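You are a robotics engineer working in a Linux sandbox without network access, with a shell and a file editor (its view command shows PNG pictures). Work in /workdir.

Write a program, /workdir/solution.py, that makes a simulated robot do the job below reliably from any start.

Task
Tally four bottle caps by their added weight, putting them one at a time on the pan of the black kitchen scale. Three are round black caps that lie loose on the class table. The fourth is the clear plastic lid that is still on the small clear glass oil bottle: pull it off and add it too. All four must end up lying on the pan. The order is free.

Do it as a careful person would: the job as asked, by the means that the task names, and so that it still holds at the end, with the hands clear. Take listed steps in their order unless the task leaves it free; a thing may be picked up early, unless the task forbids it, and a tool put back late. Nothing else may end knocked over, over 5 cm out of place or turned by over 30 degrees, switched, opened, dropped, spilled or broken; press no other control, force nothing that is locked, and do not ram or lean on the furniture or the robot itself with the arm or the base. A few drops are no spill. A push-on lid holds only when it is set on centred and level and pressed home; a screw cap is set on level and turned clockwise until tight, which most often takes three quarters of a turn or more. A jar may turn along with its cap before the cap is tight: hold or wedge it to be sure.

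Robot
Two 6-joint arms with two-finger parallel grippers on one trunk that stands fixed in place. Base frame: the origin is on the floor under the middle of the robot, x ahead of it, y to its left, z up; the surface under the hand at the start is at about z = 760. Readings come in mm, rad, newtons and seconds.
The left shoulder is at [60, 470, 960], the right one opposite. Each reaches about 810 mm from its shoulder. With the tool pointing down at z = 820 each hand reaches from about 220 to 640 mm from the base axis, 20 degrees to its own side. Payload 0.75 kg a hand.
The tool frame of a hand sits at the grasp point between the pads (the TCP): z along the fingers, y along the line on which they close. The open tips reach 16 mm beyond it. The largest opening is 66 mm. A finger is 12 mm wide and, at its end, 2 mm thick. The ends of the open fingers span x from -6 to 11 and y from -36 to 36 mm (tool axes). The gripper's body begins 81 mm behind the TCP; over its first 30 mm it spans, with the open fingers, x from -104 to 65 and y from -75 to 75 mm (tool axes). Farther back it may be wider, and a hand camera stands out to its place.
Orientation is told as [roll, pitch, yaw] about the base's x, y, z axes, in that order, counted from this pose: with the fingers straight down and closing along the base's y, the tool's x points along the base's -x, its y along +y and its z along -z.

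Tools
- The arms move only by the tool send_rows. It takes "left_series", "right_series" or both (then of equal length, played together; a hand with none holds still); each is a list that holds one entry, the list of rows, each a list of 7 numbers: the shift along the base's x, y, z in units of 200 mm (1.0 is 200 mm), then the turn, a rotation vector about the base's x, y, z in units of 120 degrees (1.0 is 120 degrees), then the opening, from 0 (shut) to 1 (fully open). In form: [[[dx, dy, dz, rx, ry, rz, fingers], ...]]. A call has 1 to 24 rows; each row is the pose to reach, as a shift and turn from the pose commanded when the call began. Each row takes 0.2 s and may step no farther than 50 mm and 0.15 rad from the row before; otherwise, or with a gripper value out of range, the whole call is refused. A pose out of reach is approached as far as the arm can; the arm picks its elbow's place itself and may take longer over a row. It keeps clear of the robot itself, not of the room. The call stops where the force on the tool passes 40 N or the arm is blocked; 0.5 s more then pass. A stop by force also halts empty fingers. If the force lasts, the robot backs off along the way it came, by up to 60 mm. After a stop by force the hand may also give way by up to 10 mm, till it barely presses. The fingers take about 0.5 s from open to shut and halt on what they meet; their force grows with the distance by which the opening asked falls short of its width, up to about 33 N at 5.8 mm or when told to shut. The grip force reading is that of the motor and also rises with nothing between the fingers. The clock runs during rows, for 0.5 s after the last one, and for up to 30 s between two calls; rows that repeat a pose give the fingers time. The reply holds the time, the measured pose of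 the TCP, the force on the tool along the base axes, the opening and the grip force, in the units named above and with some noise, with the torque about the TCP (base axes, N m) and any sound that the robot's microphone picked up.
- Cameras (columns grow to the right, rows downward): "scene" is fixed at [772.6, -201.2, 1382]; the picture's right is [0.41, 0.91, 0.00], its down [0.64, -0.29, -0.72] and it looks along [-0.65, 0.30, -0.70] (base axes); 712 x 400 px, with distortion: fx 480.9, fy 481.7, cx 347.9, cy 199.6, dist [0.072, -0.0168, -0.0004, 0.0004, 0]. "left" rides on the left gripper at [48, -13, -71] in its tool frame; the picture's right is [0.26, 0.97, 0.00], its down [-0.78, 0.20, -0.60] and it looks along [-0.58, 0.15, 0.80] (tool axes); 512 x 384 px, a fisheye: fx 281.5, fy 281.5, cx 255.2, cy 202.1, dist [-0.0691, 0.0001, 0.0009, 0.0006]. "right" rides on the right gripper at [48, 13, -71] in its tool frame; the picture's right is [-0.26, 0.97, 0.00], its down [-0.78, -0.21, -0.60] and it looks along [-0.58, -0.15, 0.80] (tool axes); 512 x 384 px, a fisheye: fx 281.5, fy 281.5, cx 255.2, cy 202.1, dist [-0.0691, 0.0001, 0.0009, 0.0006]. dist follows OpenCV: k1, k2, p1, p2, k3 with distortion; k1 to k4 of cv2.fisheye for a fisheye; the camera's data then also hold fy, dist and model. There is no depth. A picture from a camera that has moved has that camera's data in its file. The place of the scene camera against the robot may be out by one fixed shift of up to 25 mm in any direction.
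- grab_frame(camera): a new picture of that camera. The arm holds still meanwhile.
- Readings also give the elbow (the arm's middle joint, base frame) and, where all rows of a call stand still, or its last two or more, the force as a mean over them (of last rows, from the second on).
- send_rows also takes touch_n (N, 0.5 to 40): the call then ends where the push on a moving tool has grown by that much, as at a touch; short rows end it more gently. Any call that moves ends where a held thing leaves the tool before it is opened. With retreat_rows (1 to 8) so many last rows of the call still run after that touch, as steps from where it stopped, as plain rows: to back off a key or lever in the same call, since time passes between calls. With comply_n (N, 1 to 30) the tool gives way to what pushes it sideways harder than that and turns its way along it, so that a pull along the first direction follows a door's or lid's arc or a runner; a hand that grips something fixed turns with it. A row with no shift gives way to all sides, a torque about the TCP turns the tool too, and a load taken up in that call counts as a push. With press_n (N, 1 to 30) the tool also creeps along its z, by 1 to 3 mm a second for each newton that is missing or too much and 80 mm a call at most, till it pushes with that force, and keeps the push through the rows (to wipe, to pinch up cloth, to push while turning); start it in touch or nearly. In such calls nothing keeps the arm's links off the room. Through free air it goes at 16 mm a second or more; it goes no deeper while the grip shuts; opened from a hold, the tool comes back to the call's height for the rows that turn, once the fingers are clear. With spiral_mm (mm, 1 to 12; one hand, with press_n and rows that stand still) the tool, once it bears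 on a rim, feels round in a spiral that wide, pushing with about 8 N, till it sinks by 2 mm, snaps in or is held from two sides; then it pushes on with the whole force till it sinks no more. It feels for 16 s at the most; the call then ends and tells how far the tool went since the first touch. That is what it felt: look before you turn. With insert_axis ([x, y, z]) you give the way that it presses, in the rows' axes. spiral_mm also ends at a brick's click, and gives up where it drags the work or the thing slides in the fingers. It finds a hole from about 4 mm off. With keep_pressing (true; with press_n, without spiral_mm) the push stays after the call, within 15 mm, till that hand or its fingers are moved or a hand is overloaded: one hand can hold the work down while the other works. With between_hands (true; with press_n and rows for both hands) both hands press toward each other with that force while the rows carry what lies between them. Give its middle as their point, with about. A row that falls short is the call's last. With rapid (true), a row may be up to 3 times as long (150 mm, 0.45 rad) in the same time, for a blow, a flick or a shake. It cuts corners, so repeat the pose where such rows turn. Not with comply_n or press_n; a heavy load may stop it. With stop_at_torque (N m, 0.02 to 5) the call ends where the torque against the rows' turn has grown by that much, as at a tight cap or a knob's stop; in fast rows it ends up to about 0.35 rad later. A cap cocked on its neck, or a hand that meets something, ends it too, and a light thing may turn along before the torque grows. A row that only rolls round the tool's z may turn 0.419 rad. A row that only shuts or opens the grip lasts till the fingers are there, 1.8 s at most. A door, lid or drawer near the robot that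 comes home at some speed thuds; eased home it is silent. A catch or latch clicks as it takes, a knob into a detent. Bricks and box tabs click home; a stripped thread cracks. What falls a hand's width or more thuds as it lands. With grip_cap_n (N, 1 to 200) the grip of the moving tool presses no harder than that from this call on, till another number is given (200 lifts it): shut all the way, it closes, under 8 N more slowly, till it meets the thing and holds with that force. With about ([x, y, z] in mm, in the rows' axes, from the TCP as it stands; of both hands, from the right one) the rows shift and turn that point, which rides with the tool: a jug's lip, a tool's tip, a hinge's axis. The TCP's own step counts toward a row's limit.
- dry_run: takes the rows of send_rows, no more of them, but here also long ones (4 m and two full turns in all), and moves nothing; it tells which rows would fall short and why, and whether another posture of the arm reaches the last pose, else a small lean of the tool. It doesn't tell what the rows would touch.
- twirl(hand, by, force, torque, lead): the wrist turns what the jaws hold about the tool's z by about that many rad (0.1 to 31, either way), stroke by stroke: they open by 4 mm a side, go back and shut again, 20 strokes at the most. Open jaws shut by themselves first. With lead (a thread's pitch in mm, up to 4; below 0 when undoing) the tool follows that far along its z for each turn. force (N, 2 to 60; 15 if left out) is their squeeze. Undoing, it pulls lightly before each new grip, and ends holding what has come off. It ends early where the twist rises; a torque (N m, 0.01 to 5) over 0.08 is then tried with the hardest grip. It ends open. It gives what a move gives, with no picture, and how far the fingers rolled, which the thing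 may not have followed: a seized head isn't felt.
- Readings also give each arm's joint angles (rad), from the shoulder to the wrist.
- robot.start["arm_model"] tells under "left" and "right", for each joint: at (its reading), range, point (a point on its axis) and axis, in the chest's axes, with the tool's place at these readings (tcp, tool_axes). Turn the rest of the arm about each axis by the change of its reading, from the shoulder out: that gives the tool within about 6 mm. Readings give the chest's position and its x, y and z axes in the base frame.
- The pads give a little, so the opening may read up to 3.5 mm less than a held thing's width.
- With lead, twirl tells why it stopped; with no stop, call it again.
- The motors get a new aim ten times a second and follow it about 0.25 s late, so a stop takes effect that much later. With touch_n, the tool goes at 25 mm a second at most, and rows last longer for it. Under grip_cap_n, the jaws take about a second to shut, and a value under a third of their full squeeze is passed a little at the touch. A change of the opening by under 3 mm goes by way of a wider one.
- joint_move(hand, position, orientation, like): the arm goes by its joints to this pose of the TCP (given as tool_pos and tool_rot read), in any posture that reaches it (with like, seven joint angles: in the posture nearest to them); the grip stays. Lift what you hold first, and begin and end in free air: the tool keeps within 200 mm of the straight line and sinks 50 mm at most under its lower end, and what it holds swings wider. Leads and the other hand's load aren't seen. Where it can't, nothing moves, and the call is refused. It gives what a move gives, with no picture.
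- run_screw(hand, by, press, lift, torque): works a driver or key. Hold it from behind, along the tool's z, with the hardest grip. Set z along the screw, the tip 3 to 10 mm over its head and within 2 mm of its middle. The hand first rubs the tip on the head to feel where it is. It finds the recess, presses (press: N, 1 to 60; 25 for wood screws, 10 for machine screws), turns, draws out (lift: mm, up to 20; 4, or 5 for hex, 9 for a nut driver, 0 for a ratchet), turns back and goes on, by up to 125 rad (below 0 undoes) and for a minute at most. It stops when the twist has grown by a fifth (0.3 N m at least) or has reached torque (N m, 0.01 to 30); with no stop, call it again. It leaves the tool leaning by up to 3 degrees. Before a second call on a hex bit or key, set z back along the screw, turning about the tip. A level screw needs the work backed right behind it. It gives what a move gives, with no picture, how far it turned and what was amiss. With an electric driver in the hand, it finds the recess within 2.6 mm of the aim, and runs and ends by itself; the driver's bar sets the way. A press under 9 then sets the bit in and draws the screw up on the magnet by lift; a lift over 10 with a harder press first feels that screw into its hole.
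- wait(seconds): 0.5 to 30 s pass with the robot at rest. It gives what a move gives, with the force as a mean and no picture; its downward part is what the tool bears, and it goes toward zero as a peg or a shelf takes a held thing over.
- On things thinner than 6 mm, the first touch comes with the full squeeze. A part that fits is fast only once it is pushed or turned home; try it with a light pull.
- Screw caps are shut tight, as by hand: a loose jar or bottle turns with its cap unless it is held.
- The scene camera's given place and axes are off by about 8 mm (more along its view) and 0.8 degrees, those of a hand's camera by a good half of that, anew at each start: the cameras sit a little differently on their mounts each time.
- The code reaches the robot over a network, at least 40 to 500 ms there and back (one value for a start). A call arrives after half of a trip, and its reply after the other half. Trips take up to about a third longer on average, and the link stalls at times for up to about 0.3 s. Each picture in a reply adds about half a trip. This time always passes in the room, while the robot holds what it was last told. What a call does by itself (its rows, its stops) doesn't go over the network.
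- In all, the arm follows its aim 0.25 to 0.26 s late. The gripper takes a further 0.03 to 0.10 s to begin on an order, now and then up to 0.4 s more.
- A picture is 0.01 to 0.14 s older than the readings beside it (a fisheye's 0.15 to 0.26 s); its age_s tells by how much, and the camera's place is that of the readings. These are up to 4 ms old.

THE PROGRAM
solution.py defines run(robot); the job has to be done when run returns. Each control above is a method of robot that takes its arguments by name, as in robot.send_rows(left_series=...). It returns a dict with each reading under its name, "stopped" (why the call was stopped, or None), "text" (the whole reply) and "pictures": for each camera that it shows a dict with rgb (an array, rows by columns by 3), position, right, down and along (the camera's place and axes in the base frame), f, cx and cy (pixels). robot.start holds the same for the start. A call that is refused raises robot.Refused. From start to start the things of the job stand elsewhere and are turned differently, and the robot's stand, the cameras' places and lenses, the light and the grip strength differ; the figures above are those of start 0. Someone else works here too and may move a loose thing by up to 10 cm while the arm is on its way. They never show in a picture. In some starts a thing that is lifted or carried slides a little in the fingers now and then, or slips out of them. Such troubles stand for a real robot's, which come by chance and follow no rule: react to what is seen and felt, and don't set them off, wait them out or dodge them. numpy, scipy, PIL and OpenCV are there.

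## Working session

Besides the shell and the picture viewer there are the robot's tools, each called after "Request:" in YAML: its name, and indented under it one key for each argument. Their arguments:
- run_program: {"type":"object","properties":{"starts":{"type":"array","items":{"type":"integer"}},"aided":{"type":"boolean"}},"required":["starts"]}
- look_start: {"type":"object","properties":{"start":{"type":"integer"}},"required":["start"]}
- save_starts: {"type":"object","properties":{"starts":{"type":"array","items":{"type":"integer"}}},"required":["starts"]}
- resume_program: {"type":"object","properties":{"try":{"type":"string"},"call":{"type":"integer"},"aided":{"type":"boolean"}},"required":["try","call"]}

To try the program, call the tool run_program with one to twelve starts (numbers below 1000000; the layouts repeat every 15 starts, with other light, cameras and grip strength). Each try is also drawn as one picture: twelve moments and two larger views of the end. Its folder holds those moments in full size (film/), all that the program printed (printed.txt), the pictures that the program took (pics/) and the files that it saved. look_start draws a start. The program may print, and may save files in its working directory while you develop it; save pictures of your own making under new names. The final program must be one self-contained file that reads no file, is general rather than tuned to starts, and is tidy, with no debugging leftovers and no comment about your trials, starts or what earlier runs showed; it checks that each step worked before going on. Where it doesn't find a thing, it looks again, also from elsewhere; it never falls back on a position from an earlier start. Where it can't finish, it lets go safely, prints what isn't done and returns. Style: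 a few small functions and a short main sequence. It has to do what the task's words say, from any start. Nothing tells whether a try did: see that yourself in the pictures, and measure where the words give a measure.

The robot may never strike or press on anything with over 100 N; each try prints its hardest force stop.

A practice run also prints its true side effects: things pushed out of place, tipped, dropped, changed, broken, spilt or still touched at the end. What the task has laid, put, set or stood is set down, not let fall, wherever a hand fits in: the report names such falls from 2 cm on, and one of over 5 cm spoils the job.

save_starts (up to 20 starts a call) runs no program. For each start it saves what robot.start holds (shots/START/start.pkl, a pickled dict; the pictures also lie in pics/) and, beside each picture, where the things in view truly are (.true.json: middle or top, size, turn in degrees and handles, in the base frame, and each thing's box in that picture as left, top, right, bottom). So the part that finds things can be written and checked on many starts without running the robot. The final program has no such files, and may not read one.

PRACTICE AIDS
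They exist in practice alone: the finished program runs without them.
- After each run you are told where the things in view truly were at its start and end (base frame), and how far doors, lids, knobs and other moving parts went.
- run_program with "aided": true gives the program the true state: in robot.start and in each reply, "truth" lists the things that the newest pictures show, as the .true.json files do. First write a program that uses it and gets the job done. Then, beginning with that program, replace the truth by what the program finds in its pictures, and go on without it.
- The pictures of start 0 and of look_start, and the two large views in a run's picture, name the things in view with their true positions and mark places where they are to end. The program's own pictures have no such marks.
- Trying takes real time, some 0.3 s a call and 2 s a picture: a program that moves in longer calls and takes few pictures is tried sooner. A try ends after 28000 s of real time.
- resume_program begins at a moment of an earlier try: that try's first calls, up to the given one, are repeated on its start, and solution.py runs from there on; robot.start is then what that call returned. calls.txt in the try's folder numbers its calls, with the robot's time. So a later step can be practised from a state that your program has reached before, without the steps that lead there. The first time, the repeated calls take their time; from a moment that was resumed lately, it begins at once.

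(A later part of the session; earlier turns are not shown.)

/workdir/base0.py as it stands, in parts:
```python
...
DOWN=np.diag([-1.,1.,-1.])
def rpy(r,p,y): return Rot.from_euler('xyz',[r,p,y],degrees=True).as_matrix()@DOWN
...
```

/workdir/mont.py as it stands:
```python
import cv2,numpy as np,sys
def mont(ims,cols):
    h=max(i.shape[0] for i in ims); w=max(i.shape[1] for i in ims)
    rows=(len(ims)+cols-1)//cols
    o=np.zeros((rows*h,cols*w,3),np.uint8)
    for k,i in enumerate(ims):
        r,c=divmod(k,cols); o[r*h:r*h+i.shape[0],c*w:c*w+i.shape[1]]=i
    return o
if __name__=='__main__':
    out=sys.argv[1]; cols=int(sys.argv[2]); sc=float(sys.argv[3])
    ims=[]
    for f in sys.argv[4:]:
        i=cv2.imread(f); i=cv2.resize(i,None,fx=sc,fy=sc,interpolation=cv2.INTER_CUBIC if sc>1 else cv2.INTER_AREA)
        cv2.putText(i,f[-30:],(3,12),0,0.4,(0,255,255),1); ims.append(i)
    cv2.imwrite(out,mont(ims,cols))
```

Request:
run_program:
  starts: [4]
  aided: true

```text
start 4: the program ran to its end; ended at 102 s after 84 calls; force stops 0; side effects: none; picture: runs/003_start4/film.png
truly, at the start (base frame, mm): bottle cap middle [400.0, 150.0, 770.0], turned -90.0 degrees; kitchen scale pan top [448.0, 30.0, 780.0], turned -90.0 degrees; bottle cap middle [400.0, -90.0, 770.0], turned -90.0 degrees; bottle cap middle [490.0, -90.0, 770.0], turned -90.0 degrees; oil bottle middle [490.0, 155.0, 807.0], turned -90.0 degrees; kitchen scale tare button middle [344.0, -25.0, 781.0], slid to -0.0 (shut 0.0, open 2.0); spatula middle [428.0, -137.0, 765.0], turned -1.0 degrees; plastic lid middle [490.0, 155.0, 851.0], turned -90.0 degrees; kitchen scale middle [430.0, 30.0, 771.0], turned -90.0 degrees; laminated menu middle [432.0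, 40.0, 761.0], turned -91.0 degrees; work mat middle [451.0, 34.0, 760.0], turned -90.0 degrees; candle wick middle [445.0, 308.0, 833.0], turned -90.0 degrees; wooden lid middle [568.0, -283.0, 839.0], turned -90.0 degrees; probe cap middle [353.0, 220.0, 765.0], turned -89.0 degrees; probe cap middle [355.0, -358.0, 765.0], turned -92.0 degrees; wick tube middle [564.0, -111.0, 767.0], turned 2.0 degrees
truly, at the end (base frame, mm): bottle cap middle [400.0, 150.0, 770.0], turned -90.0 degrees; kitchen scale pan top [448.0, 30.0, 780.0], turned -90.0 degrees; bottle cap middle [400.0, -90.0, 770.0], turned -90.0 degrees; bottle cap middle [490.0, -90.0, 770.0], turned -90.0 degrees; oil bottle middle [490.0, 155.0, 807.0], turned -90.0 degrees; plastic lid middle [490.0, 155.0, 851.0], turned -90.0 degrees; power button middle [487.0, 211.0, 787.0], slid to -0.0 (shut 0.0, open 1.0); unit button middle [486.0, 234.0, 787.0], slid to -0.0 (shut 0.0, open 1.0); thermometer middle [427.0, 222.0, 774.0], turned -89.0 degrees; wick holder middle [573.0, 153.0, 762.0], turned -88.0 degrees; wick sticker middle [570.0, 229.0, 762.0], turned -95.0 degrees; sticker backing middle [569.0, 230.0, 761.0], turned -95.0 degrees; candle wick middle [445.0, 308.0, 833.0], turned -90.0 degrees; wooden lid middle [560.0, 310.0, 839.0], turned -90.0 degrees; work mat middle [451.0, 34.0, 760.0], turned -90.0 degrees; laminated menu middle [432.0, 40.0, 761.0], turned -91.0 degrees
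truly, parts that move: kitchen scale tare button slides from 0 (shut) to 2 (open) mm: -0 at the start, -0 to -0 on the way, -0 at the end; melter heat switch turns from 0 (shut) to 14 (open) degrees: -0 at the start, -0 to -0 on the way, -0 at the end; power button slides from 0 (shut) to 1 (open) mm: -0 at the start, -0 to -0 on the way, -0 at the end; unit button slides from 0 (shut) to 1 (open) mm: -0 at the start, -0 to -0 on the way, -0 at the end

(0, -1, 0) t 67.3 left [391.2, 148.1, 802.7] [ 0.4  0.6 -0.2] F [-10.7, 11.2, 0.3] w 65.9 0.0 None
(0, -1, 0) t 68.6 left [391.8, 145.9, 804.2] [ 0.2  0.4 -0.3] F [-12.4, 12.8, 0.6] w 65.9 0.1 None
(0, 0, 1) t 69.8 left [390.8, 145.9, 804.4] [ 0.4  0.6 -0.2] F [-10.9, 11.3, 0.3] w 65.9 0.1 None
(0, 0, 1) t 71.0 left [390.6, 146.0, 804.7] [ 0.5  0.7 -0.3] F [-9.8, 8.7, -1.6] w 65.9 0.1 None
(0, 0, 1) t 72.3 left [390.8, 146.1, 805.1] [ 0.6  0.7 -0.3] F [-9.3, 10.9, -1.5] w 65.9 0.0 None
(0, 0, 1) t 73.5 left [390.4, 146.1, 805.9] [ 0.8  1.  -0.3] F [-6.0, 5.9, -3.5] w 65.9 0.0 None
(0, 0, 1) t 74.8 left [389.8, 146.8, 806.5] [ 0.9  1.2 -0.3] F [-5.5, 6.1, -4.3] w 65.9 0.1 None
(0, 0, 1) t 76.1 left [389.7, 146.9, 806.9] [ 1.   1.2 -0.3] F [-3.5, 3.3, -4.7] w 65.9 0.0 None
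(0, 0, 1) t 77.4 left [389.2, 147.2, 807.2] [ 1.1  1.4 -0.3] F [-0.7, 1.5, -6.6] w 65.9 0.0 None
(0, 0, 1) t 78.7 left [388.9, 147.4, 807.7] [ 1.3  1.5 -0.3] F [-3.4, 3.2, -7.4] w 65.9 0.1 None
(0, 0, -1) t 80.0 left [389.3, 147.2, 808.2] [ 1.2  1.4 -0.3] F [1.8, -1.0, -5.1] w 65.9 0.1 None
(0, 0, -1) t 81.2 left [389.7, 146.8, 808.5] [ 1.1  1.3 -0.3] F [1.7, -2.0, -2.6] w 65.9 0.0 None
(0, 0, -1) t 82.5 left [390.4, 145.9, 808.5] [ 0.9  1.1 -0.3] F [3.3, -3.2, -1.0] w 65.9 0.1 None
(0, 0, -1) t 83.7 left [390.9, 145.3, 808.4] [ 0.7  0.9 -0.3] F [3.1, -4.3, 0.4] w 65.9 0.1 None
(0, 0, -1) t 84.9 left [391.9, 144.7, 808.4] [ 0.5  0.7 -0.3] F [3.0, -2.4, 1.6] w 65.9 0.0 None
(0, 0, -1) t 86.1 left [392.6, 144.1, 808.2] [ 0.4  0.5 -0.3] F [1.7, -1.1, 3.1] w 65.9 0.1 None
(0, 0, -1) t 87.3 left [392.9, 143.8, 808.3] [ 0.2  0.4 -0.3] F [1.2, -0.6, 3.4] w 65.9 0.1 None
(0, 0, -1) t 88.5 left [393.3, 143.3, 808.0] [ 0.   0.2 -0.3] F [3.2, -3.7, 4.4] w 65.9 0.0 None
go [400. 150. 930.] t 90.6 left [397.1, 151.9, 908.4] [1.6 1.7 0.1] F [-2.4, 1.2, -7.8] w 65.9 0.1 None
go [490. 155. 941.] t 92.4 left [490.9, 152.9, 958.3] [-1.1 -1.3 -0.1] F [-22.4, 15.6, -7.1] w 65.9 0.0 None
go [490. 155. 941.] t 93.6 left [492.5, 153.1, 946.8] [-0.5 -0.3 -0.1] F [6.3, -4.8, 7.5] w 65.9 0.0 None
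go [490. 155. 911.] t 95.9 left [489.8, 156.0, 910.8] [-0.2 -0.2  0.4] F [5.5, -4.1, 6.4] w 65.9 0.0 None
go [490. 155. 911.] t 97.1 left [488.8, 156.4, 906.9] [0.2 0.  0.2] F [-15.1, 12.4, -1.9] w 65.9 0.0 None
go [490. 155. 881.] t 99.1 left [492.5, 153.4, 885.4] [ 0.1 -0.1 -0.1] F [5.3, -3.4, 6.7] w 65.9 0.0 None
go [490. 155. 881.] t 100.3 left [489.8, 155.2, 876.6] [ 0.4  0.3 -0.1] F [9.5, -6.0, 4.3] w 65.9 0.0 None
```

```bash
cd /workdir; ls runs/003_start4 runs/003_start4/pics | head -40; head -85 runs/003_start4/printed.txt | cut -c1-400
```

```text
runs/003_start4:
calls.txt
film
film.png
log.pkl
pics
printed.txt
solution.py

runs/003_start4/pics:
000_left.json
000_left.png
000_right.json
000_right.png
000_scene.json
000_scene.png
002_right.json
002_right.png
004_left.json
004_left.png
007_left.json
007_left.png
009_left.json
009_left.png
012_left.json
012_left.png
014_left.json
014_left.png
016_left.json
016_left.png
019_left.json
019_left.png
021_left.json
021_left.png
024_left.json
024_left.png
026_left.json
026_left.png
028_left.json
028_left.png
[{'name': 'bottle cap', 'centre': [400.0, 150.0, 770.0], 'size': [28.0, 28.0, 16.0], 'yaw': -90.0, 'tilt': 0, 'foot_top_z': [762.0, 778.0]}, {'name': 'kitchen scale pan', 'top': [448.0, 30.0, 780.0], 'size': [146.0, 140.0], 'yaw': -90.0}, {'name': 'bottle cap', 'centre': [400.0, -90.0, 770.0], 'size': [28.0, 28.0, 16.0], 'yaw': -90.0, 'tilt': 0, 'foot_top_z': [762.0, 778.0]}, {'name': 'bottle cap'
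['Refused', 'start']
go [ 330 -260 1000] t 1.9 right [332.3, -257.9, 997.3] [-0.4  0.6 -0.1] F [11.3, 9.3, 1.4] w 66.0 0.1 None
time: 1.9
left_tool_pos: [308.7, 174.7, 1086.0]
left_tool_rot: [0.007, 0.009, 0.0]
left_force: [0.8, 0.0, -0.8]
left_wrist_torque: [-0.06, -0.14, 0.03]
left_width: 66.0
left_grasp_force: 0.2
left_joint angles: [0.871, 0.105, 0.0, 1.354, 0.003, 1.695, 0.869]
left_elbow: [117.0, 402.7, 1253.8]
right_tool_pos: [332.3, -257.9, 997.3]
right_tool_rot: [-0.007, 0.01, -0.002]
right_force: [11.3, 9.3, 1.4]
right_wrist_torque: [-0.28, 0.18, -0.03]
right_width: 66.0
right_grasp_force: 0.1
right_joint angles: [0.661, -0.016, 0.0, 1.801, 0.002, 1.368, 0.663]
right_elbow: [104.8, -436.4, 1262.1]
right joints allow a turn about the tool's z of: [2.269, -3.665]
chest position: [-0.3, 0.1, 960.2]
chest axes: [[1.0, 0.0, 0.0], [0.0, 1.0, 0.0], [0.0, 0.0, 1.0]] []
taken ['stopped', 'text', 'taken', 'truth', 'pictures']
go [398.  50. 970.] t 5.0 left [395.8, 53.0, 968.2] [ 0.1 -0.2 -0.1] F [-17.1, 23.4, -8.6] w 66.0 0.1 None
go [398.  50. 970.] t 7.2 left [398.3, 48.9, 970.0] [-0.1 -0.2 -0.1] F [-19.6, 25.1, -9.4] w 66.0 0.1 None
go [398.  50. 900.] t 9.6 left [397.9, 48.9, 907.6] [-0.3 -0.1 -0.1] F [4.2, -5.6, 6.6] w 66.0 0.1 None
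go [398.  50. 900.] t 11.6 left [397.5, 50.1, 897.7] [-0.2  0.   0.2] F [5.7, -6.5, 7.0] w 66.0 0.0 None
go [398. 150. 900.] t 14.2 left [396.7, 149.5, 884.1] [1.4 1.5 0.1] F [14.9, -14.0, -0.1] w 66.0 0.1 None
go [398. 150. 900.] t 16.2 left [398.4, 150.3, 898.9] [0.  0.  0.1] F [15.2, -15.3, -0.4] w 66.0 0.0 None
go [400. 150. 840.] t 18.6 left [401.8, 149.8, 857.8] [-1.5 -1.6  0.2] F [3.3, -4.0, 6.3] w 66.0 0.0 None
go [400. 150. 840.] t 20.6 left [398.0, 153.1, 837.4] [ 0.2  0.3 -0.4] F [-10.5, 11.0, 0.8] w 66.0 0.1 None
go [400. 150. 810.] t 22.6 left [401.9, 149.6, 813.4] [ 0.  -0.2  0.2] F [4.4, -3.6, 5.5] w 66.0 0.1 None
go [400. 150. 810.] t 24.6 left [400.3, 148.7, 809.0] [-0.1  0.  -0.2] F [3.4, -3.5, 6.1] w 66.0 0.0 None
 t 27.0 left [400.1, 149.1, 807.3] [-0.1  0.  -0.2] F [5.8, -4.3, 4.5] w 46.1 0.0 None
 t 29.5 left [399.3, 149.6, 806.5] [ 0.   0.1 -0.2] F [4.6, -4.5, 4.3] w 26.3 0.0 None
 t 32.0 left [398.9, 150.0, 805.9] [ 0.   0.2 -0.2] F [-1.9, 1.7, 3.4] w 0.1 26.0 None
 t 34.5 left [398.8, 150.2, 805.6] [ 0.   0.2 -0.2] F [-1.9, 1.7, 2.7] w 65.9 0.0 None
(1, 0, 0) t 37.4 left [398.8, 150.4, 805.4] [ 0.1  0.2 -0.2] F [-8.7, 7.8, 1.3] w 65.9 0.0 None
(1, 0, 0) t 38.6 left [400.6, 150.6, 805.4] [ 0.1  0.3 -0.3] F [-14.9, 12.6, 1.6] w 65.9 0.1 None
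(1, 0, 0) t 39.8 left [402.4, 150.2, 805.8] [ 0.1  0.3 -0.2] F [-14.4, 12.3, 2.7] w 65.9 0.0 None
(1, 0, 0) t 41.0 left [404.1, 151.0, 806.0] [ 0.1  0.3 -0.2] F [-15.2, 12.2, 1.5] w 65.9 0.0 None
(1, 0, 0) t 42.3 left [405.8, 150.8, 806.0] [ 0.1  0.3 -0.2] F [-14.3, 12.6, 2.4] w 65.9 0.0 None
(-1, 0, 0) t 43.6 left [406.1, 150.7, 806.1] [ 0.1  0.3 -0.2] F [-2.6, 2.3, 2.2] w 65.9 0.2 None
(-1, 0, 0) t 44.8 left [405.9, 150.6, 806.0] [ 0.1  0.3 -0.3] F [3.1, -1.1, 2.5] w 65.9 0.0 None
(-1, 0, 0) t 46.1 left [405.1, 150.1, 805.5] [ 0.2  0.4 -0.3] F [7.5, -6.5, 3.1] w 65.9 0.0 None
(-1, 0, 0) t 47.3 left [402.5, 151.5, 803.1] [ 0.4  0.6 -0.3] F [9.7, -8.0, 1.3] w 65.9 0.0 None
(-1, 0, 0) t 48.5 left [399.8, 151.0, 801.5] [ 0.5  0.7 -0.3] F [10.0, -8.1, 0.2] w 65.9 0.2 None
(-1, 0, 0) t 49.8 left [396.8, 151.0, 799.9] [ 0.7  0.9 -0.3] F [10.5, -9.7, -1.0] w 65.9 0.0 None
(-1, 0, 0) t 51.0 left [394.8, 151.2, 798.4] [ 0.8  1.  -0.3] F [11.2, -10.4, -2.1] w 65.9 0.1 None
(-1, 0, 0) t 52.2 left [392.2, 152.2, 796.7] [ 1.   1.2 -0.2] F [13.5, -12.4, -3.4] w 65.9 0.1 None
(0, 1, 0) t 53.5 left [390.5, 153.5, 794.7] [ 1.1  1.4 -0.3] F [13.3, -13.2, -5.2] w 65.9 0.0 None
(0, 1, 0) t 54.7 left [389.9, 154.2, 794.0] [ 1.2  1.4 -0.2] F [13.0, -12.5, -3.8] w 65.9 0.1 None
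(0, 1, 0) t 56.0 left [389.6, 157.6, 792.7] [ 1.3  1.6 -0.2] F [14.4, -13.6, -6.7] w 65.9 0.1 None
(0, 1, 0) t 57.2 left [388.8, 159.0, 792.9] [ 1.3  1.5 -0.2] F [14.1, -13.8, -5.8] w 65.9 0.1 None
(0, 1, 0) t 58.5 left [388.8, 161.0, 793.0] [ 1.3  1.5 -0.2] F [14.7, -13.8, -5.8] w 65.9 0.0 None
(0, -1, 0) t 59.8 left [388.8, 161.3, 793.1] [ 1.2  1.5 -0.2] F [1.2, -1.9, -7.1] w 65.9 0.0 None
(0, -1, 0) t 61.0 left [389.2, 160.9, 793.7] [ 1.2  1.4 -0.2] F [-4.6, 5.8, -4.3] w 65.9 0.0 None
(0, -1, 0) t 62.4 left [389.5, 158.2, 795.7] [ 1.   1.3 -0.2] F [-6.6, 7.4, -5.1] w 65.9 0.1 None
(0, -1, 0) t 63.6 left [389.8, 155.3, 797.5] [ 0.9  1.1 -0.3] F [-7.7, 9.0, -3.1] w 65.9 0.1 None
(0, -1, 0) t 64.9 left [390.1, 153.1, 799.1] [ 0.7  0.9 -0.2] F [-8.7, 8.4, -2.2] w 65.9 0.1 None
(0, -1, 0) t 66.1 left [390.1, 150.9, 800.5] [ 0.6  0.8 -0.2] F [-10.1, 10.3, -2.3] w 65.9 0.2 None
(0, -1, 0) t 67.3 left [391.2, 148.1, 802.7] [ 0.4  0.6 -0.2] F [-10.7, 11.2, 0.3] w 65.9 0.0 None
(0, -1, 0) t 68.6 left [391.8, 145.9, 804.2] [ 0.2  0.4 -0.3] F [-12.4, 12.8, 0.6] w 65.9 0.1 None
(0, 0, 1) t 69.8 left [390.8, 145.9, 804.4] [ 0.4  0.6 -0.2] F [-10.9, 11.3, 0.3] w 65.9 0.1 None
(0, 0, 1) t 71.0 left [390.6, 146.0, 804.7] [ 0.5  0.7 -0.3] F [-9.8, 8.7, -1.6] w 65.9 0.1 None
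(0, 0, 1) t 72.3 left [390.8, 146.1, 805.1] [ 0.6  0.7 -0.3] F [-9.3, 10.9, -1.5] w 65.9 0.0 None
(0, 0, 1) t 73.5 left [390.4, 146.1, 805.9] [ 0.8  1.  -0.3] F [-6.0, 5.9, -3.5] w 65.9 0.0 None
(0, 0, 1) t 74.8 left [389.8, 146.8, 806.5] [ 0.9  1.2 -0.3] F [-5.5, 6.1, -4.3] w 65.9 0.1 None
(0, 0, 1) t 76.1 left [389.7, 146.9, 806.9] [ 1.   1.2 -0.3] F [-3.5, 3.3, -4.7] w 65.9 0.0 None
(0, 0, 1) t 77.4 left [389.2, 147.2, 807.2] [ 1.1  1.4 -0.3] F [-0.7, 1.5, -6.6] w 65.9 0.0 None
(0, 0, 1) t 78.7 left [388.9, 147.4, 807.7] [ 1.3  1.5 -0.3] F [-3.4, 3.2, -7.4] w 65.9 0.1 None
(0, 0, -1) t 80.0 left [389.3, 147.2, 808.2] [ 1.2  1.4 -0.3] F [1.8, -1.0, -5.1] w 65.9 0.1 None
(0, 0, -1) t 81.2 left [389.7, 146.8, 808.5] [ 1.1  1.3 -0.3] F [1.7, -2.0, -2.6] w 65.9 0.0 None
(0, 0, -1) t 82.5 left [390.4, 145.9, 808.5] [ 0.9  1.1 -0.3] F [3.3, -3.2, -1.0] w 65.9 0.1 None
(0, 0, -1) t 83.7 left [390.9, 145.3, 808.4] [ 0.7  0.9 -0.3] F [3.1, -4.3, 0.4] w 65.9 0.1 None
(0, 0, -1) t 84.9 left [391.9, 144.7, 808.4] [ 0.5  0.7 -0.3] F [3.0, -2.4, 1.6] w 65.9 0.0 None
(0, 0, -1) t 86.1 left [392.6, 144.1, 808.2] [ 0.4  0.5 -0.3] F [1.7, -1.1, 3.1] w 65.9 0.1 None
(0, 0, -1) t 87.3 left [392.9, 143.8, 808.3] [ 0.2  0.4 -0.3] F [1.2, -0.6, 3.4] w 65.9 0.1 None
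(0, 0, -1) t 88.5 left [393.3, 143.3, 808.0] [ 0.   0.2 -0.3] F [3.2, -3.7, 4.4] w 65.9 0.0 None
go [400. 150. 930.] t 90.6 left [397.1, 151.9, 908.4] [1.6 1.7 0.1] F [-2.4, 1.2, -7.8] w 65.9 0.1 None
go [490. 155. 941.] t 92.4 left [490.9, 152.9, 958.3] [-1.1 -1.3 -0.1] F [-22.4, 15.6, -7.1] w 65.9 0.0 None
go [490. 155. 941.] t 93.6 left [492.5, 153.1, 946.8] [-0.5 -0.3 -0.1] F [6.3, -4.8, 7.5] w 65.9 0.0 None
go [490. 155. 911.] t 95.9 left [489.8, 156.0, 910.8] [-0.2 -0.2  0.4] F [5.5, -4.1, 6.4] w 65.9 0.0 None
go [490. 155. 911.] t 97.1 left [488.8, 156.4, 906.9] [0.2 0.  0.2] F [-15.1, 12.4, -1.9] w 65.9 0.0 None
```

View /workdir/runs/003_start4/film.png

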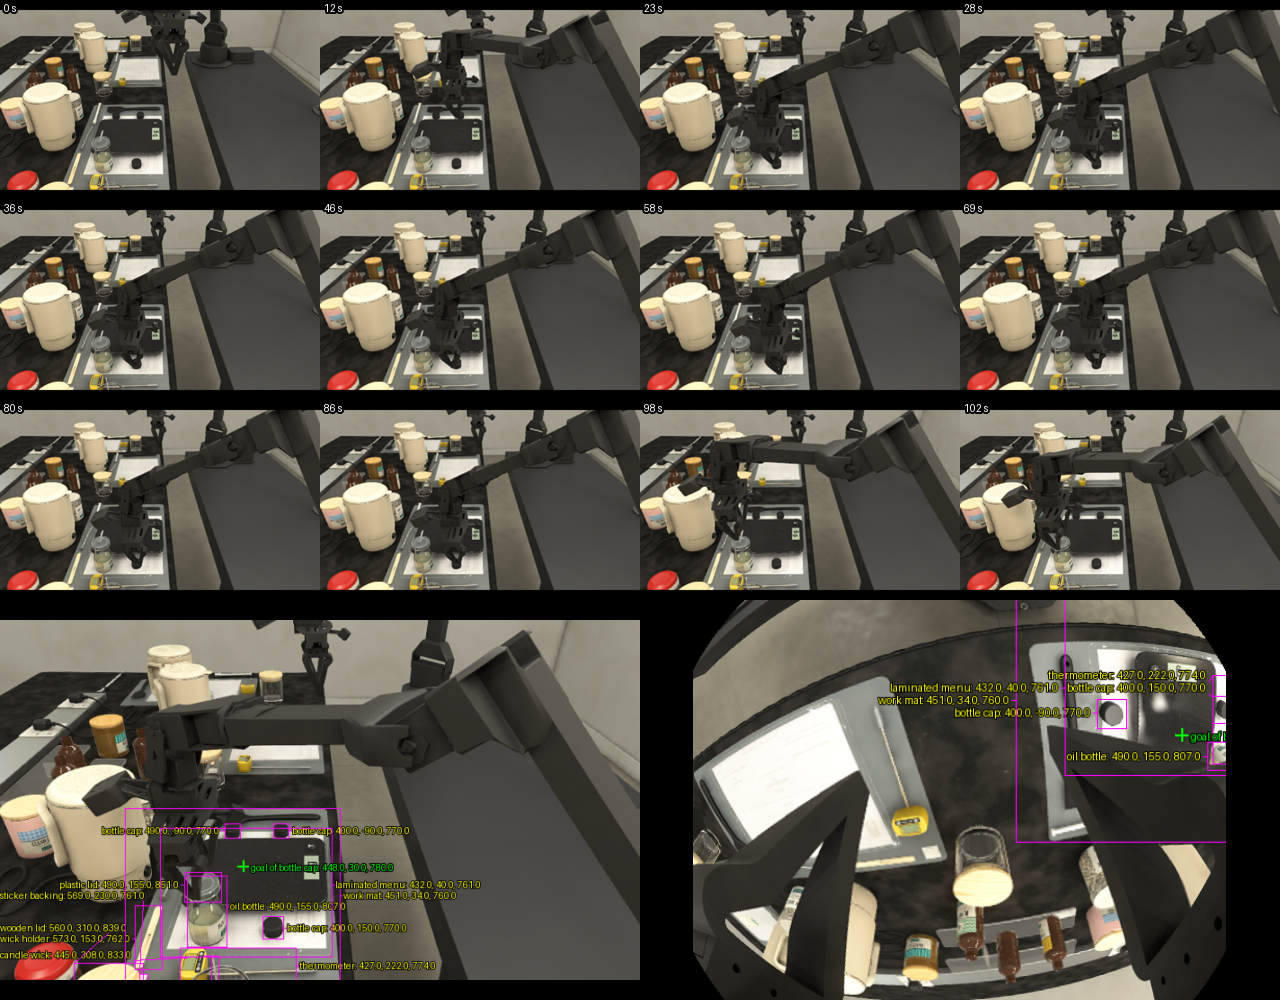

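```bash
cd /workdir; ls runs/003_start4/pics/*png | tr '\n' ' '; cd runs/003_start4/pics; python3 ../../../mont.py ../../../v/a.png 3 1.2 007_left.png 012_left.png 016_left.png 021_left.png 026_left.png 032_left.png $(ls *_left.png | tail -3)
```

```text
runs/003_start4/pics/000_left.png runs/003_start4/pics/000_right.png runs/003_start4/pics/000_scene.png runs/003_start4/pics/002_right.png runs/003_start4/pics/004_left.png runs/003_start4/pics/007_left.png runs/003_start4/pics/009_left.png runs/003_start4/pics/012_left.png runs/003_start4/pics/014_left.png runs/003_start4/pics/016_left.png runs/003_start4/pics/019_left.png runs/003_start4/pics/021_left.png runs/003_start4/pics/024_left.png runs/003_start4/pics/026_left.png runs/003_start4/pics/028_left.png runs/003_start4/pics/031_left.png runs/003_start4/pics/033_left.png runs/003_start4/pics/036_left.png runs/003_start4/pics/037_scene.png runs/003_start4/pics/093_left.png runs/003_start4/pics/096_left.png runs/003_start4/pics/100_left.png runs/003_start4/pics/101_scene.png [ WARN:0@0.054] global loadsave.cpp:275 findDecoder imread_('032_left.png'): can't open/read file: check file path/integrity
Traceback (most recent call last):
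  File "/workdir/runs/003_start4/pics/../../../mont.py", line 13, in <module>
    i=cv2.imread(f); i=cv2.resize(i,None,fx=sc,fy=sc,interpolation=cv2.INTER_CUBIC if sc>1 else cv2.INTER_AREA)
                       ~~~~~~~~~~^^^^^^^^^^^^^^^^^^^^^^^^^^^^^^^^^^^^^^^^^^^^^^^^^^^^^^^^^^^^^^^^^^^^^^^^^^^^^^
cv2.error: OpenCV(4.12.0) /io/opencv/modules/imgproc/src/resize.cpp:4208: error: (-215:Assertion failed) !ssize.empty() in function 'resize'
```

View /workdir/v/a.png

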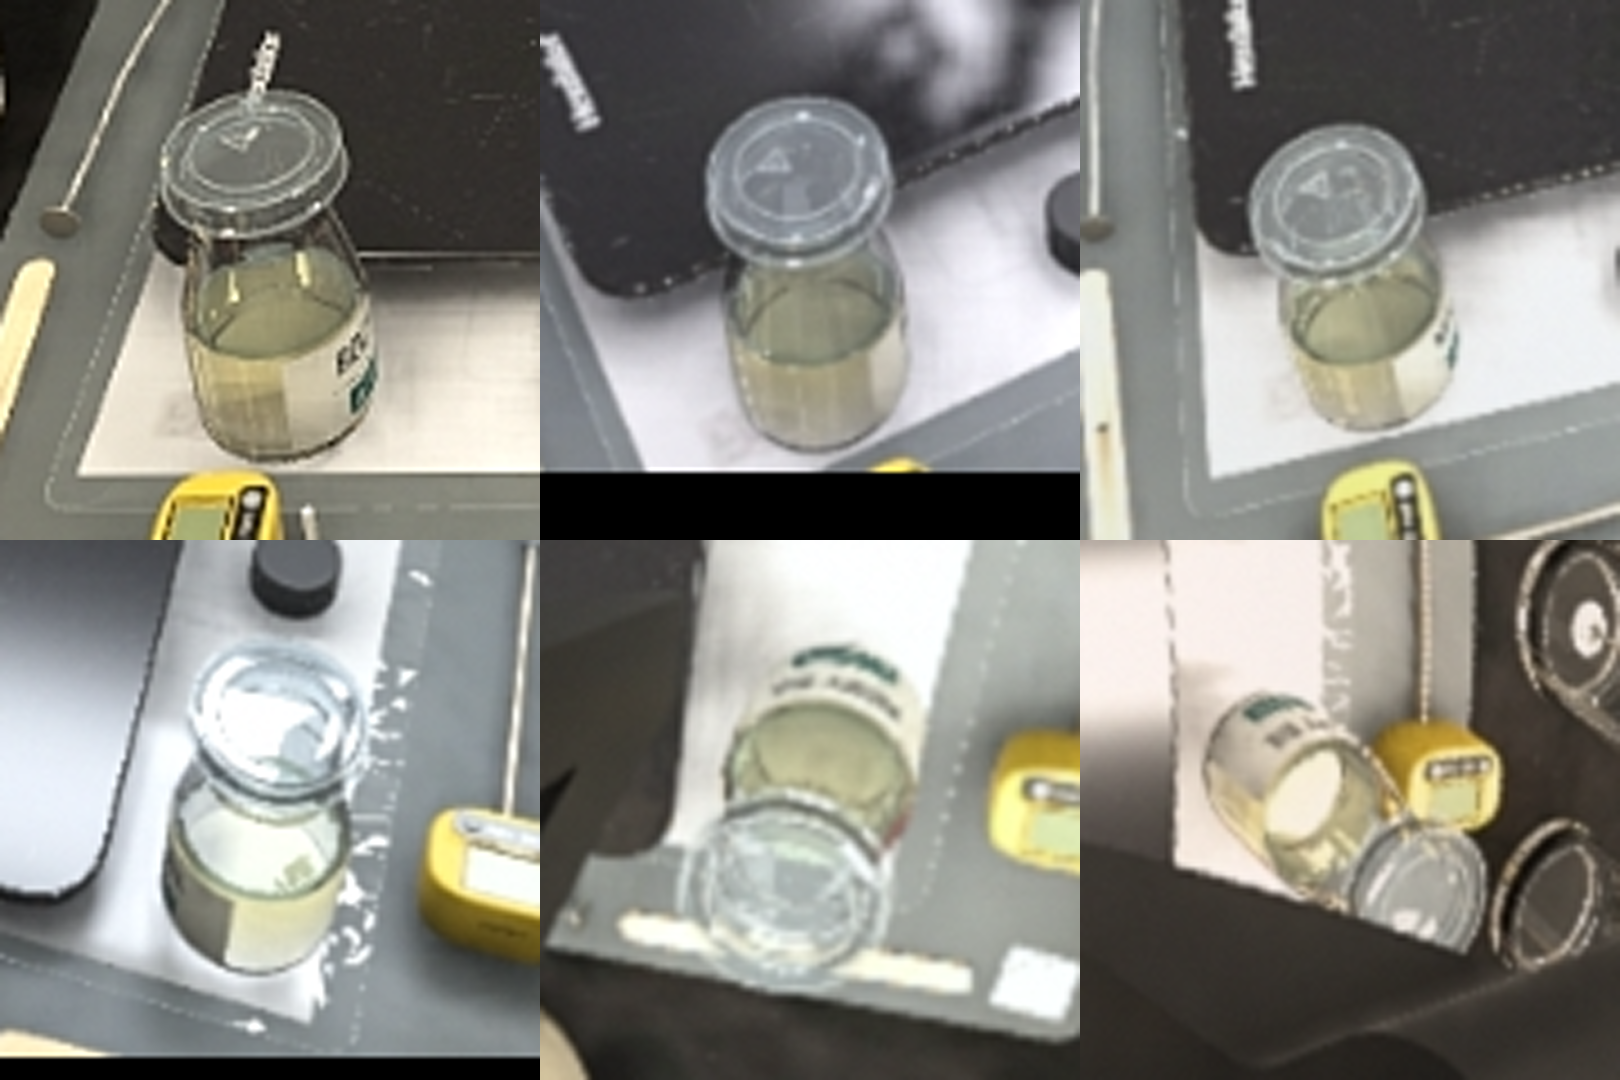

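```bash
cd /workdir/runs/003_start4/pics; python3 ../../../mont.py ../../../v/a.png 3 1 007_left.png 012_left.png 016_left.png 021_left.png 026_left.png 033_left.png $(ls *_left.png | tail -3)
```

```text
(no output)
```

View /workdir/v/a.png

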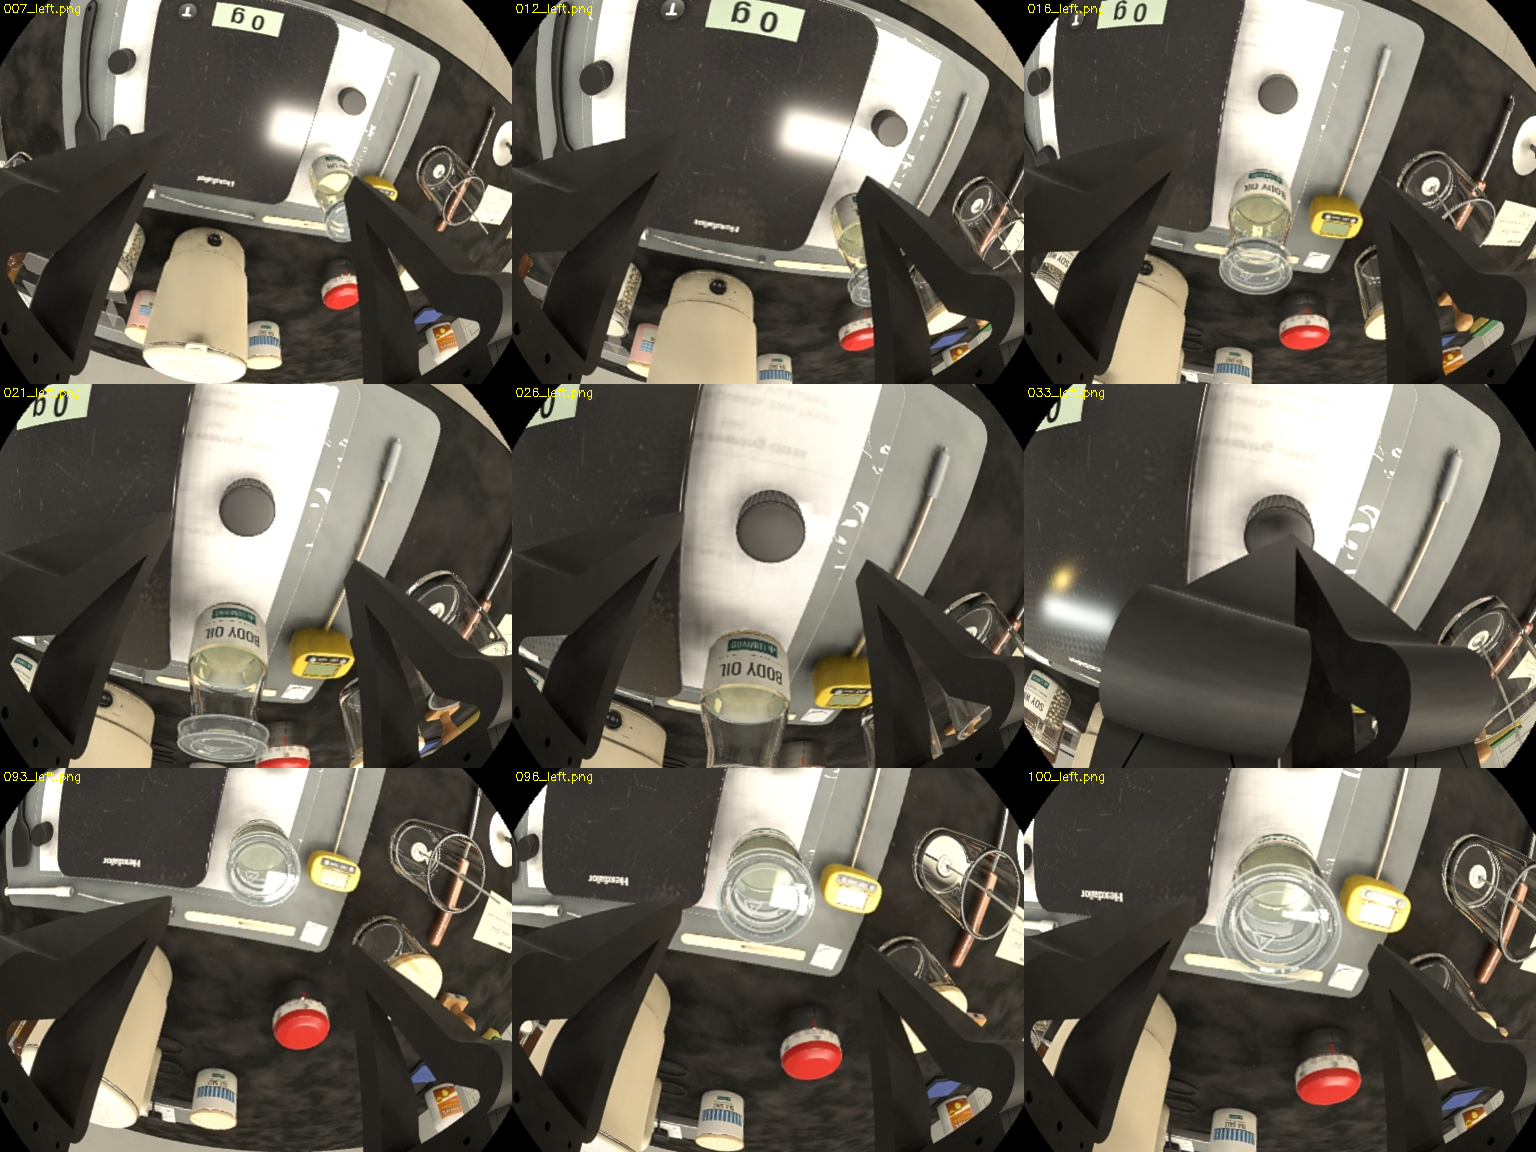

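```bash
cd /workdir; cat > e2.py <<'E'
def run(robot):
    rng=np.random.default_rng(1); st=robot.start; log=[]
    cmd={h:[np.array(st[h+'_tool_pos']),DOWN.copy()] for h in('left','right')}
    try:
        r=robot.dry_run(left_series=[[[0,0,0,0,0,0,1],[0,-1.2,0,0,0,0,1],[3,0,0,0,0,0,1]]]); print(r['text'],{k:v for k,v in r.items() if k not in('text','truth')})
    except Exception as e: print(e)
    tg={}
    for i in range(70):
        ser={}; n=[3,6,12][i%3] if i%5 else 12
        for h,sg in(('left',1),('right',-1)):
            if i%5==0: tg[h]=(np.array([rng.uniform(330,430),sg*rng.uniform(130,200),rng.uniform(960,1000)]),np.array([rng.uniform(-15,15),rng.uniform(-25,5),rng.uniform(-25,25)]))
            else:
                k=[3,10,20][rng.integers(3)]
                tg[h]=(np.clip(tg[h][0]+rng.normal(size=3)*k,[300,min(sg*130,sg*220),950],[440,max(sg*130,sg*220),1050]),tg[h][1]+rng.normal(size=3)*k/10)
            p,R=tg[h][0],rpy(*tg[h][1]); d=p-cmd[h][0]; rv=Rot.from_matrix(R@cmd[h][1].T).as_rotvec()
            ser[h+'_series']=[[[*map(float,d*j/n/200),*map(float,rv*j/n/np.radians(120)),1.] for j in range(1,n+1)]]
            cmd[h]=[p,R]
        r=robot.send_rows(**ser); log.append((n,dict(cmd),r))
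        if r['stopped']: print(i,r['stopped'])
        if i%10==0:
            for w in(1,2,4): r=robot.wait(seconds=w); log.append((0,dict(cmd),r))
    print(r['text'])
    pickle.dump((st,log),open('log.pkl','wb'))
E
cat base0.py e2.py > solution.py
```

```text
(no output)
```

Request:
run_program:
  starts: [0,1,7]
  aided: true

```text
start 0: the program ran to its end; ended at 223 s after 92 calls; force stops 0; side effects: none; picture: runs/004_start0/film.png
truly, at the start (base frame, mm): bottle cap middle [350.0, 100.0, 770.0], turned -90.0 degrees; kitchen scale pan top [398.0, -20.0, 780.0], turned -90.0 degrees; bottle cap middle [350.0, -140.0, 770.0], turned -90.0 degrees; bottle cap middle [440.0, -140.0, 770.0], turned -90.0 degrees; oil bottle middle [440.0, 105.0, 807.0], turned -90.0 degrees; plastic lid middle [440.0, 105.0, 851.0], turned -90.0 degrees; kitchen scale tare button middle [294.0, -75.0, 781.0], slid to -0.0 (shut 0.0, open 2.0); candle wick middle [395.0, 258.0, 833.0], turned -90.0 degrees; probe cap middle [303.0, 171.0, 765.0], turned -89.0 degrees; kitchen scale middle [380.0, -20.0, 771.0], turned -90.0 degrees; wicked jar middle [395.0, 258.0, 800.0], turned -90.0 degrees; spatula middle [378.0, -187.0, 765.0], turned -1.0 degrees; thermometer middle [377.0, 172.0, 774.0], turned -89.0 degrees; laminated menu middle [382.0, -10.0, 761.0], turned -91.0 degrees; work mat middle [400.0, -15.0, 760.0], turned -90.0 degrees; wooden lid middle [510.0, 260.0, 839.0], turned -90.0 degrees
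truly, at the end (base frame, mm): bottle cap middle [350.0, 100.0, 770.0], turned -90.0 degrees; kitchen scale pan top [398.0, -20.0, 780.0], turned -90.0 degrees; bottle cap middle [350.0, -140.0, 770.0], turned -90.0 degrees; bottle cap middle [440.0, -140.0, 770.0], turned -90.0 degrees; oil bottle middle [440.0, 105.0, 807.0], turned -90.0 degrees; plastic lid middle [440.0, 105.0, 851.0], turned -90.0 degrees; spatula middle [378.0, -187.0, 765.0], turned -1.0 degrees; screw lid middle [597.0, -145.0, 840.0], turned -95.0 degrees; wick tube middle [514.0, -161.0, 767.0], turned 2.0 degrees; wooden lid middle [518.0, -333.0, 839.0], turned -90.0 degrees; candle wick middle [395.0, 258.0, 833.0], turned -90.0 degrees; wax jar middle [597.0, -145.0, 802.0], turned -95.0 degrees; candle jar middle [518.0, -333.0, 800.0], turned -90.0 degrees; kitchen scale tare button middle [294.0, -75.0, 781.0], slid to -0.0 (shut 0.0, open 2.0); melter lid middle [600.0, -14.0, 938.0], turned 174.0 degrees; probe cap middle [303.0, 171.0, 765.0], turned -89.0 degrees
truly, parts that move: kitchen scale tare button slides from 0 (shut) to 2 (open) mm: -0 at the start, -0 to -0 on the way, -0 at the end
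left hand would fall short: row 2, 3 (row 2: the arm is stretched; short by 81.0 mm and 0.0 rad; no clear posture reaches the last pose from here) {'stopped': None, 'left hand would fall short': 'row 2, 3 (row 2: the arm is stretched; short by 81.0 mm and 0.0 rad; no clear posture reaches the last pose from here)', 'pictures': {}}
time: 222.4
left_tool_pos: [348.3, 144.3, 1002.4]
left_tool_rot: [0.234, 0.023, -0.068]
left_force: [13.4, -15.7, 2.7]
left_wrist_torque: [-0.04, -0.13, -0.04]
left_width: 66.1
left_grasp_force: 0.0
left_joint angles: [0.909, 0.401, 0.0, 1.223, -0.14, 1.707, 0.833]
left_elbow: [164.5, 332.6, 1210.7]
right_tool_pos: [433.0, -186.4, 945.6]
right_tool_rot: [-0.143, -0.07, -0.171]
right_force: [9.2, 8.9, 1.9]
right_wrist_torque: [-0.34, 0.28, -0.02]
right_width: 66.1
right_grasp_force: 0.0
right_joint angles: [0.71, 0.463, 0.0, 1.307, -0.145, 1.442, 0.909]
right_elbow: [203.8, -347.2, 1202.7]
left joints allow a turn about the tool's z of: [3.84, -2.094]
right joints allow a turn about the tool's z of: [2.094, -3.84]
chest position: [0.0, -0.2, 960.1]
chest axes: [[1.0, 0.0, 0.0], [0.0, 1.0, 0.0], [0.0, 0.0, 1.0]]

start 1: the program ran to its end; ended at 239 s after 92 calls; force stops 0; side effects: none; picture: runs/004_start1/film.png
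truly, at the start (base frame, mm): bottle cap middle [350.0, 100.0, 770.0], turned -90.0 degrees; kitchen scale pan top [398.0, -20.0, 780.0], turned -90.0 degrees; bottle cap middle [350.0, -140.0, 770.0], turned -90.0 degrees; bottle cap middle [440.0, -140.0, 770.0], turned -90.0 degrees; oil bottle middle [440.0, 105.0, 807.0], turned -90.0 degrees; plastic lid middle [440.0, 105.0, 851.0], turned -90.0 degrees; candle wick middle [395.0, 258.0, 833.0], turned -90.0 degrees; probe cap middle [303.0, 170.0, 765.0], turned -89.0 degrees; thermometer middle [377.0, 172.0, 774.0], turned -89.0 degrees; wicked jar middle [395.0, 258.0, 800.0], turned -90.0 degrees; wooden lid middle [510.0, 260.0, 839.0], turned -90.0 degrees; kitchen scale middle [380.0, -20.0, 771.0], turned -90.0 degrees; laminated menu middle [382.0, -10.0, 761.0], turned -91.0 degrees; kitchen scale tare button middle [294.0, -75.0, 781.0], slid to -0.0 (shut 0.0, open 2.0); work mat middle [400.0, -16.0, 760.0], turned -90.0 degrees; spatula middle [378.0, -187.0, 765.0], turned -1.0 degrees
truly, at the end (base frame, mm): bottle cap middle [350.0, 100.0, 770.0], turned -90.0 degrees; kitchen scale pan top [398.0, -20.0, 780.0], turned -90.0 degrees; bottle cap middle [350.0, -140.0, 770.0], turned -90.0 degrees; bottle cap middle [440.0, -140.0, 770.0], turned -90.0 degrees; oil bottle middle [440.0, 105.0, 807.0], turned -90.0 degrees; spatula middle [378.0, -187.0, 765.0], turned -1.0 degrees; plastic lid middle [440.0, 105.0, 851.0], turned -90.0 degrees; wick tube middle [514.0, -161.0, 767.0], turned 2.0 degrees; screw lid middle [597.0, -146.0, 840.0], turned -95.0 degrees; wooden lid middle [518.0, -333.0, 839.0], turned -90.0 degrees; candle wick middle [395.0, 258.0, 833.0], turned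 -90.0 degrees; wax jar middle [597.0, -146.0, 802.0], turned -95.0 degrees; candle jar middle [518.0, -333.0, 800.0], turned -90.0 degrees; kitchen scale tare button middle [294.0, -75.0, 781.0], slid to -0.0 (shut 0.0, open 2.0); kitchen scale middle [380.0, -20.0, 771.0], turned -90.0 degrees; probe cap middle [303.0, 170.0, 765.0], turned -89.0 degrees
truly, parts that move: kitchen scale tare button slides from 0 (shut) to 2 (open) mm: -0 at the start, -0 to -0 on the way, -0 at the end
left hand would fall short: row 2, 3 (row 2: the arm is stretched; short by 94.0 mm and 0.0 rad; no clear posture reaches the last pose from here) {'stopped': None, 'left hand would fall short': 'row 2, 3 (row 2: the arm is stretched; short by 94.0 mm and 0.0 rad; no clear posture reaches the last pose from here)', 'pictures': {}}
time: 239.1
left_tool_pos: [349.1, 145.7, 1003.8]
left_tool_rot: [0.237, 0.023, -0.071]
left_force: [14.2, -18.9, 6.4]
left_wrist_torque: [0.39, 0.17, 0.0]
left_width: 66.1
left_grasp_force: 0.2
left_joint angles: [0.908, 0.4, 0.0, 1.222, -0.143, 1.71, 0.827]
left_elbow: [165.6, 333.8, 1213.5]
right_tool_pos: [430.1, -187.4, 942.4]
right_tool_rot: [-0.148, -0.059, -0.171]
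right_force: [-7.2, -5.3, -3.6]
right_wrist_torque: [-0.31, 0.23, -0.04]
right_width: 66.1
right_grasp_force: 0.1
right_joint angles: [0.712, 0.461, 0.0, 1.319, -0.141, 1.44, 0.909]
right_elbow: [201.0, -350.4, 1203.8]
left joints allow a turn about the tool's z of: [3.84, -2.094]
right joints allow a turn about the tool's z of: [2.094, -3.84]
chest position: [-0.2, -0.1, 959.9]
chest axes: [[1.0, 0.0, 0.0], [0.0, 1.0, 0.0], [0.0, 0.0, 1.0]]

start 7: the program ran to its end; ended at 218 s after 92 calls; force stops 0; side effects: none; picture: runs/004_start7/film.png
truly, at the start (base frame, mm): bottle cap middle [350.0, 50.0, 770.0], turned -90.0 degrees; kitchen scale pan top [398.0, -70.0, 780.0], turned -90.0 degrees; bottle cap middle [350.0, -190.0, 770.0], turned -90.0 degrees; bottle cap middle [440.0, -190.0, 770.0], turned -90.0 degrees; oil bottle middle [463.0, 55.0, 807.0], turned 8.0 degrees; wooden lid middle [518.0, -383.0, 839.0], turned -90.0 degrees; screw lid middle [597.0, -196.0, 840.0], turned -95.0 degrees; spatula middle [378.0, -237.0, 765.0], turned -1.0 degrees; plastic lid middle [463.0, 55.0, 851.0], turned 8.0 degrees; wick tube middle [514.0, -211.0, 767.0], turned 2.0 degrees; candle wick middle [395.0, 208.0, 833.0], turned -90.0 degrees; candle jar middle [518.0, -383.0, 800.0], turned -90.0 degrees; melter lid middle [600.0, -64.0, 938.0], turned 174.0 degrees; wax jar middle [597.0, -196.0, 802.0], turned -95.0 degrees; probe cap middle [303.0, 120.0, 765.0], turned -89.0 degrees; wicked jar middle [395.0, 208.0, 800.0], turned -90.0 degrees
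truly, at the end (base frame, mm): bottle cap middle [350.0, 50.0, 770.0], turned -90.0 degrees; kitchen scale pan top [398.0, -70.0, 780.0], turned -90.0 degrees; bottle cap middle [350.0, -190.0, 770.0], turned -90.0 degrees; bottle cap middle [440.0, -190.0, 770.0], turned -90.0 degrees; oil bottle middle [463.0, 55.0, 807.0], turned 8.0 degrees; spatula middle [378.0, -237.0, 765.0], turned -1.0 degrees; screw lid middle [597.0, -196.0, 840.0], turned -95.0 degrees; wick tube middle [514.0, -211.0, 767.0], turned 2.0 degrees; candle wick middle [395.0, 208.0, 833.0], turned -90.0 degrees; plastic lid middle [463.0, 55.0, 851.0], turned 8.0 degrees; kitchen scale middle [380.0, -70.0, 771.0], turned -90.0 degrees; melter lid middle [600.0, -64.0, 938.0], turned 174.0 degrees; kitchen scale tare button middle [294.0, -125.0, 781.0], slid to -0.0 (shut 0.0, open 2.0); work mat middle [400.0, -66.0, 760.0], turned -90.0 degrees; wax jar middle [597.0, -196.0, 802.0], turned -95.0 degrees; laminated menu middle [382.0, -60.0, 761.0], turned -91.0 degrees
truly, parts that move: lighter button slides from 0 (shut) to 1 (open) mm: -0 at the start, -0 to -0 on the way, -0 at the end; kitchen scale tare button slides from 0 (shut) to 2 (open) mm: -0 at the start, -0 to -0 on the way, -0 at the end
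left hand would fall short: row 2, 3 (row 2: the arm is stretched; short by 141.0 mm and 0.0 rad; no clear posture reaches the last pose from here) {'stopped': None, 'left hand would fall short': 'row 2, 3 (row 2: the arm is stretched; short by 141.0 mm and 0.0 rad; no clear posture reaches the last pose from here)', 'pictures': {}}
time: 218.2
left_tool_pos: [347.5, 146.0, 1002.9]
left_tool_rot: [0.237, 0.026, -0.068]
left_force: [14.4, -16.6, 3.5]
left_wrist_torque: [0.33, 0.14, -0.01]
left_width: 66.1
left_grasp_force: 0.0
left_joint angles: [0.909, 0.398, 0.0, 1.229, -0.14, 1.709, 0.831]
left_elbow: [163.7, 337.1, 1213.8]
right_tool_pos: [432.1, -188.1, 943.7]
right_tool_rot: [-0.152, -0.066, -0.171]
right_force: [-6.4, -5.2, -3.1]
right_wrist_torque: [-0.27, 0.14, 0.02]
right_width: 65.6
right_grasp_force: 0.1
right_joint angles: [0.712, 0.463, 0.0, 1.312, -0.148, 1.443, 0.911]
right_elbow: [202.5, -349.6, 1204.3]
left joints allow a turn about the tool's z of: [3.84, -2.094]
right joints allow a turn about the tool's z of: [2.094, -3.84]
chest position: [-0.0, 0.1, 960.1]
chest axes: [[1.0, 0.0, 0.0], [0.0, 1.0, 0.0], [0.0, 0.0, 1.0]]
```

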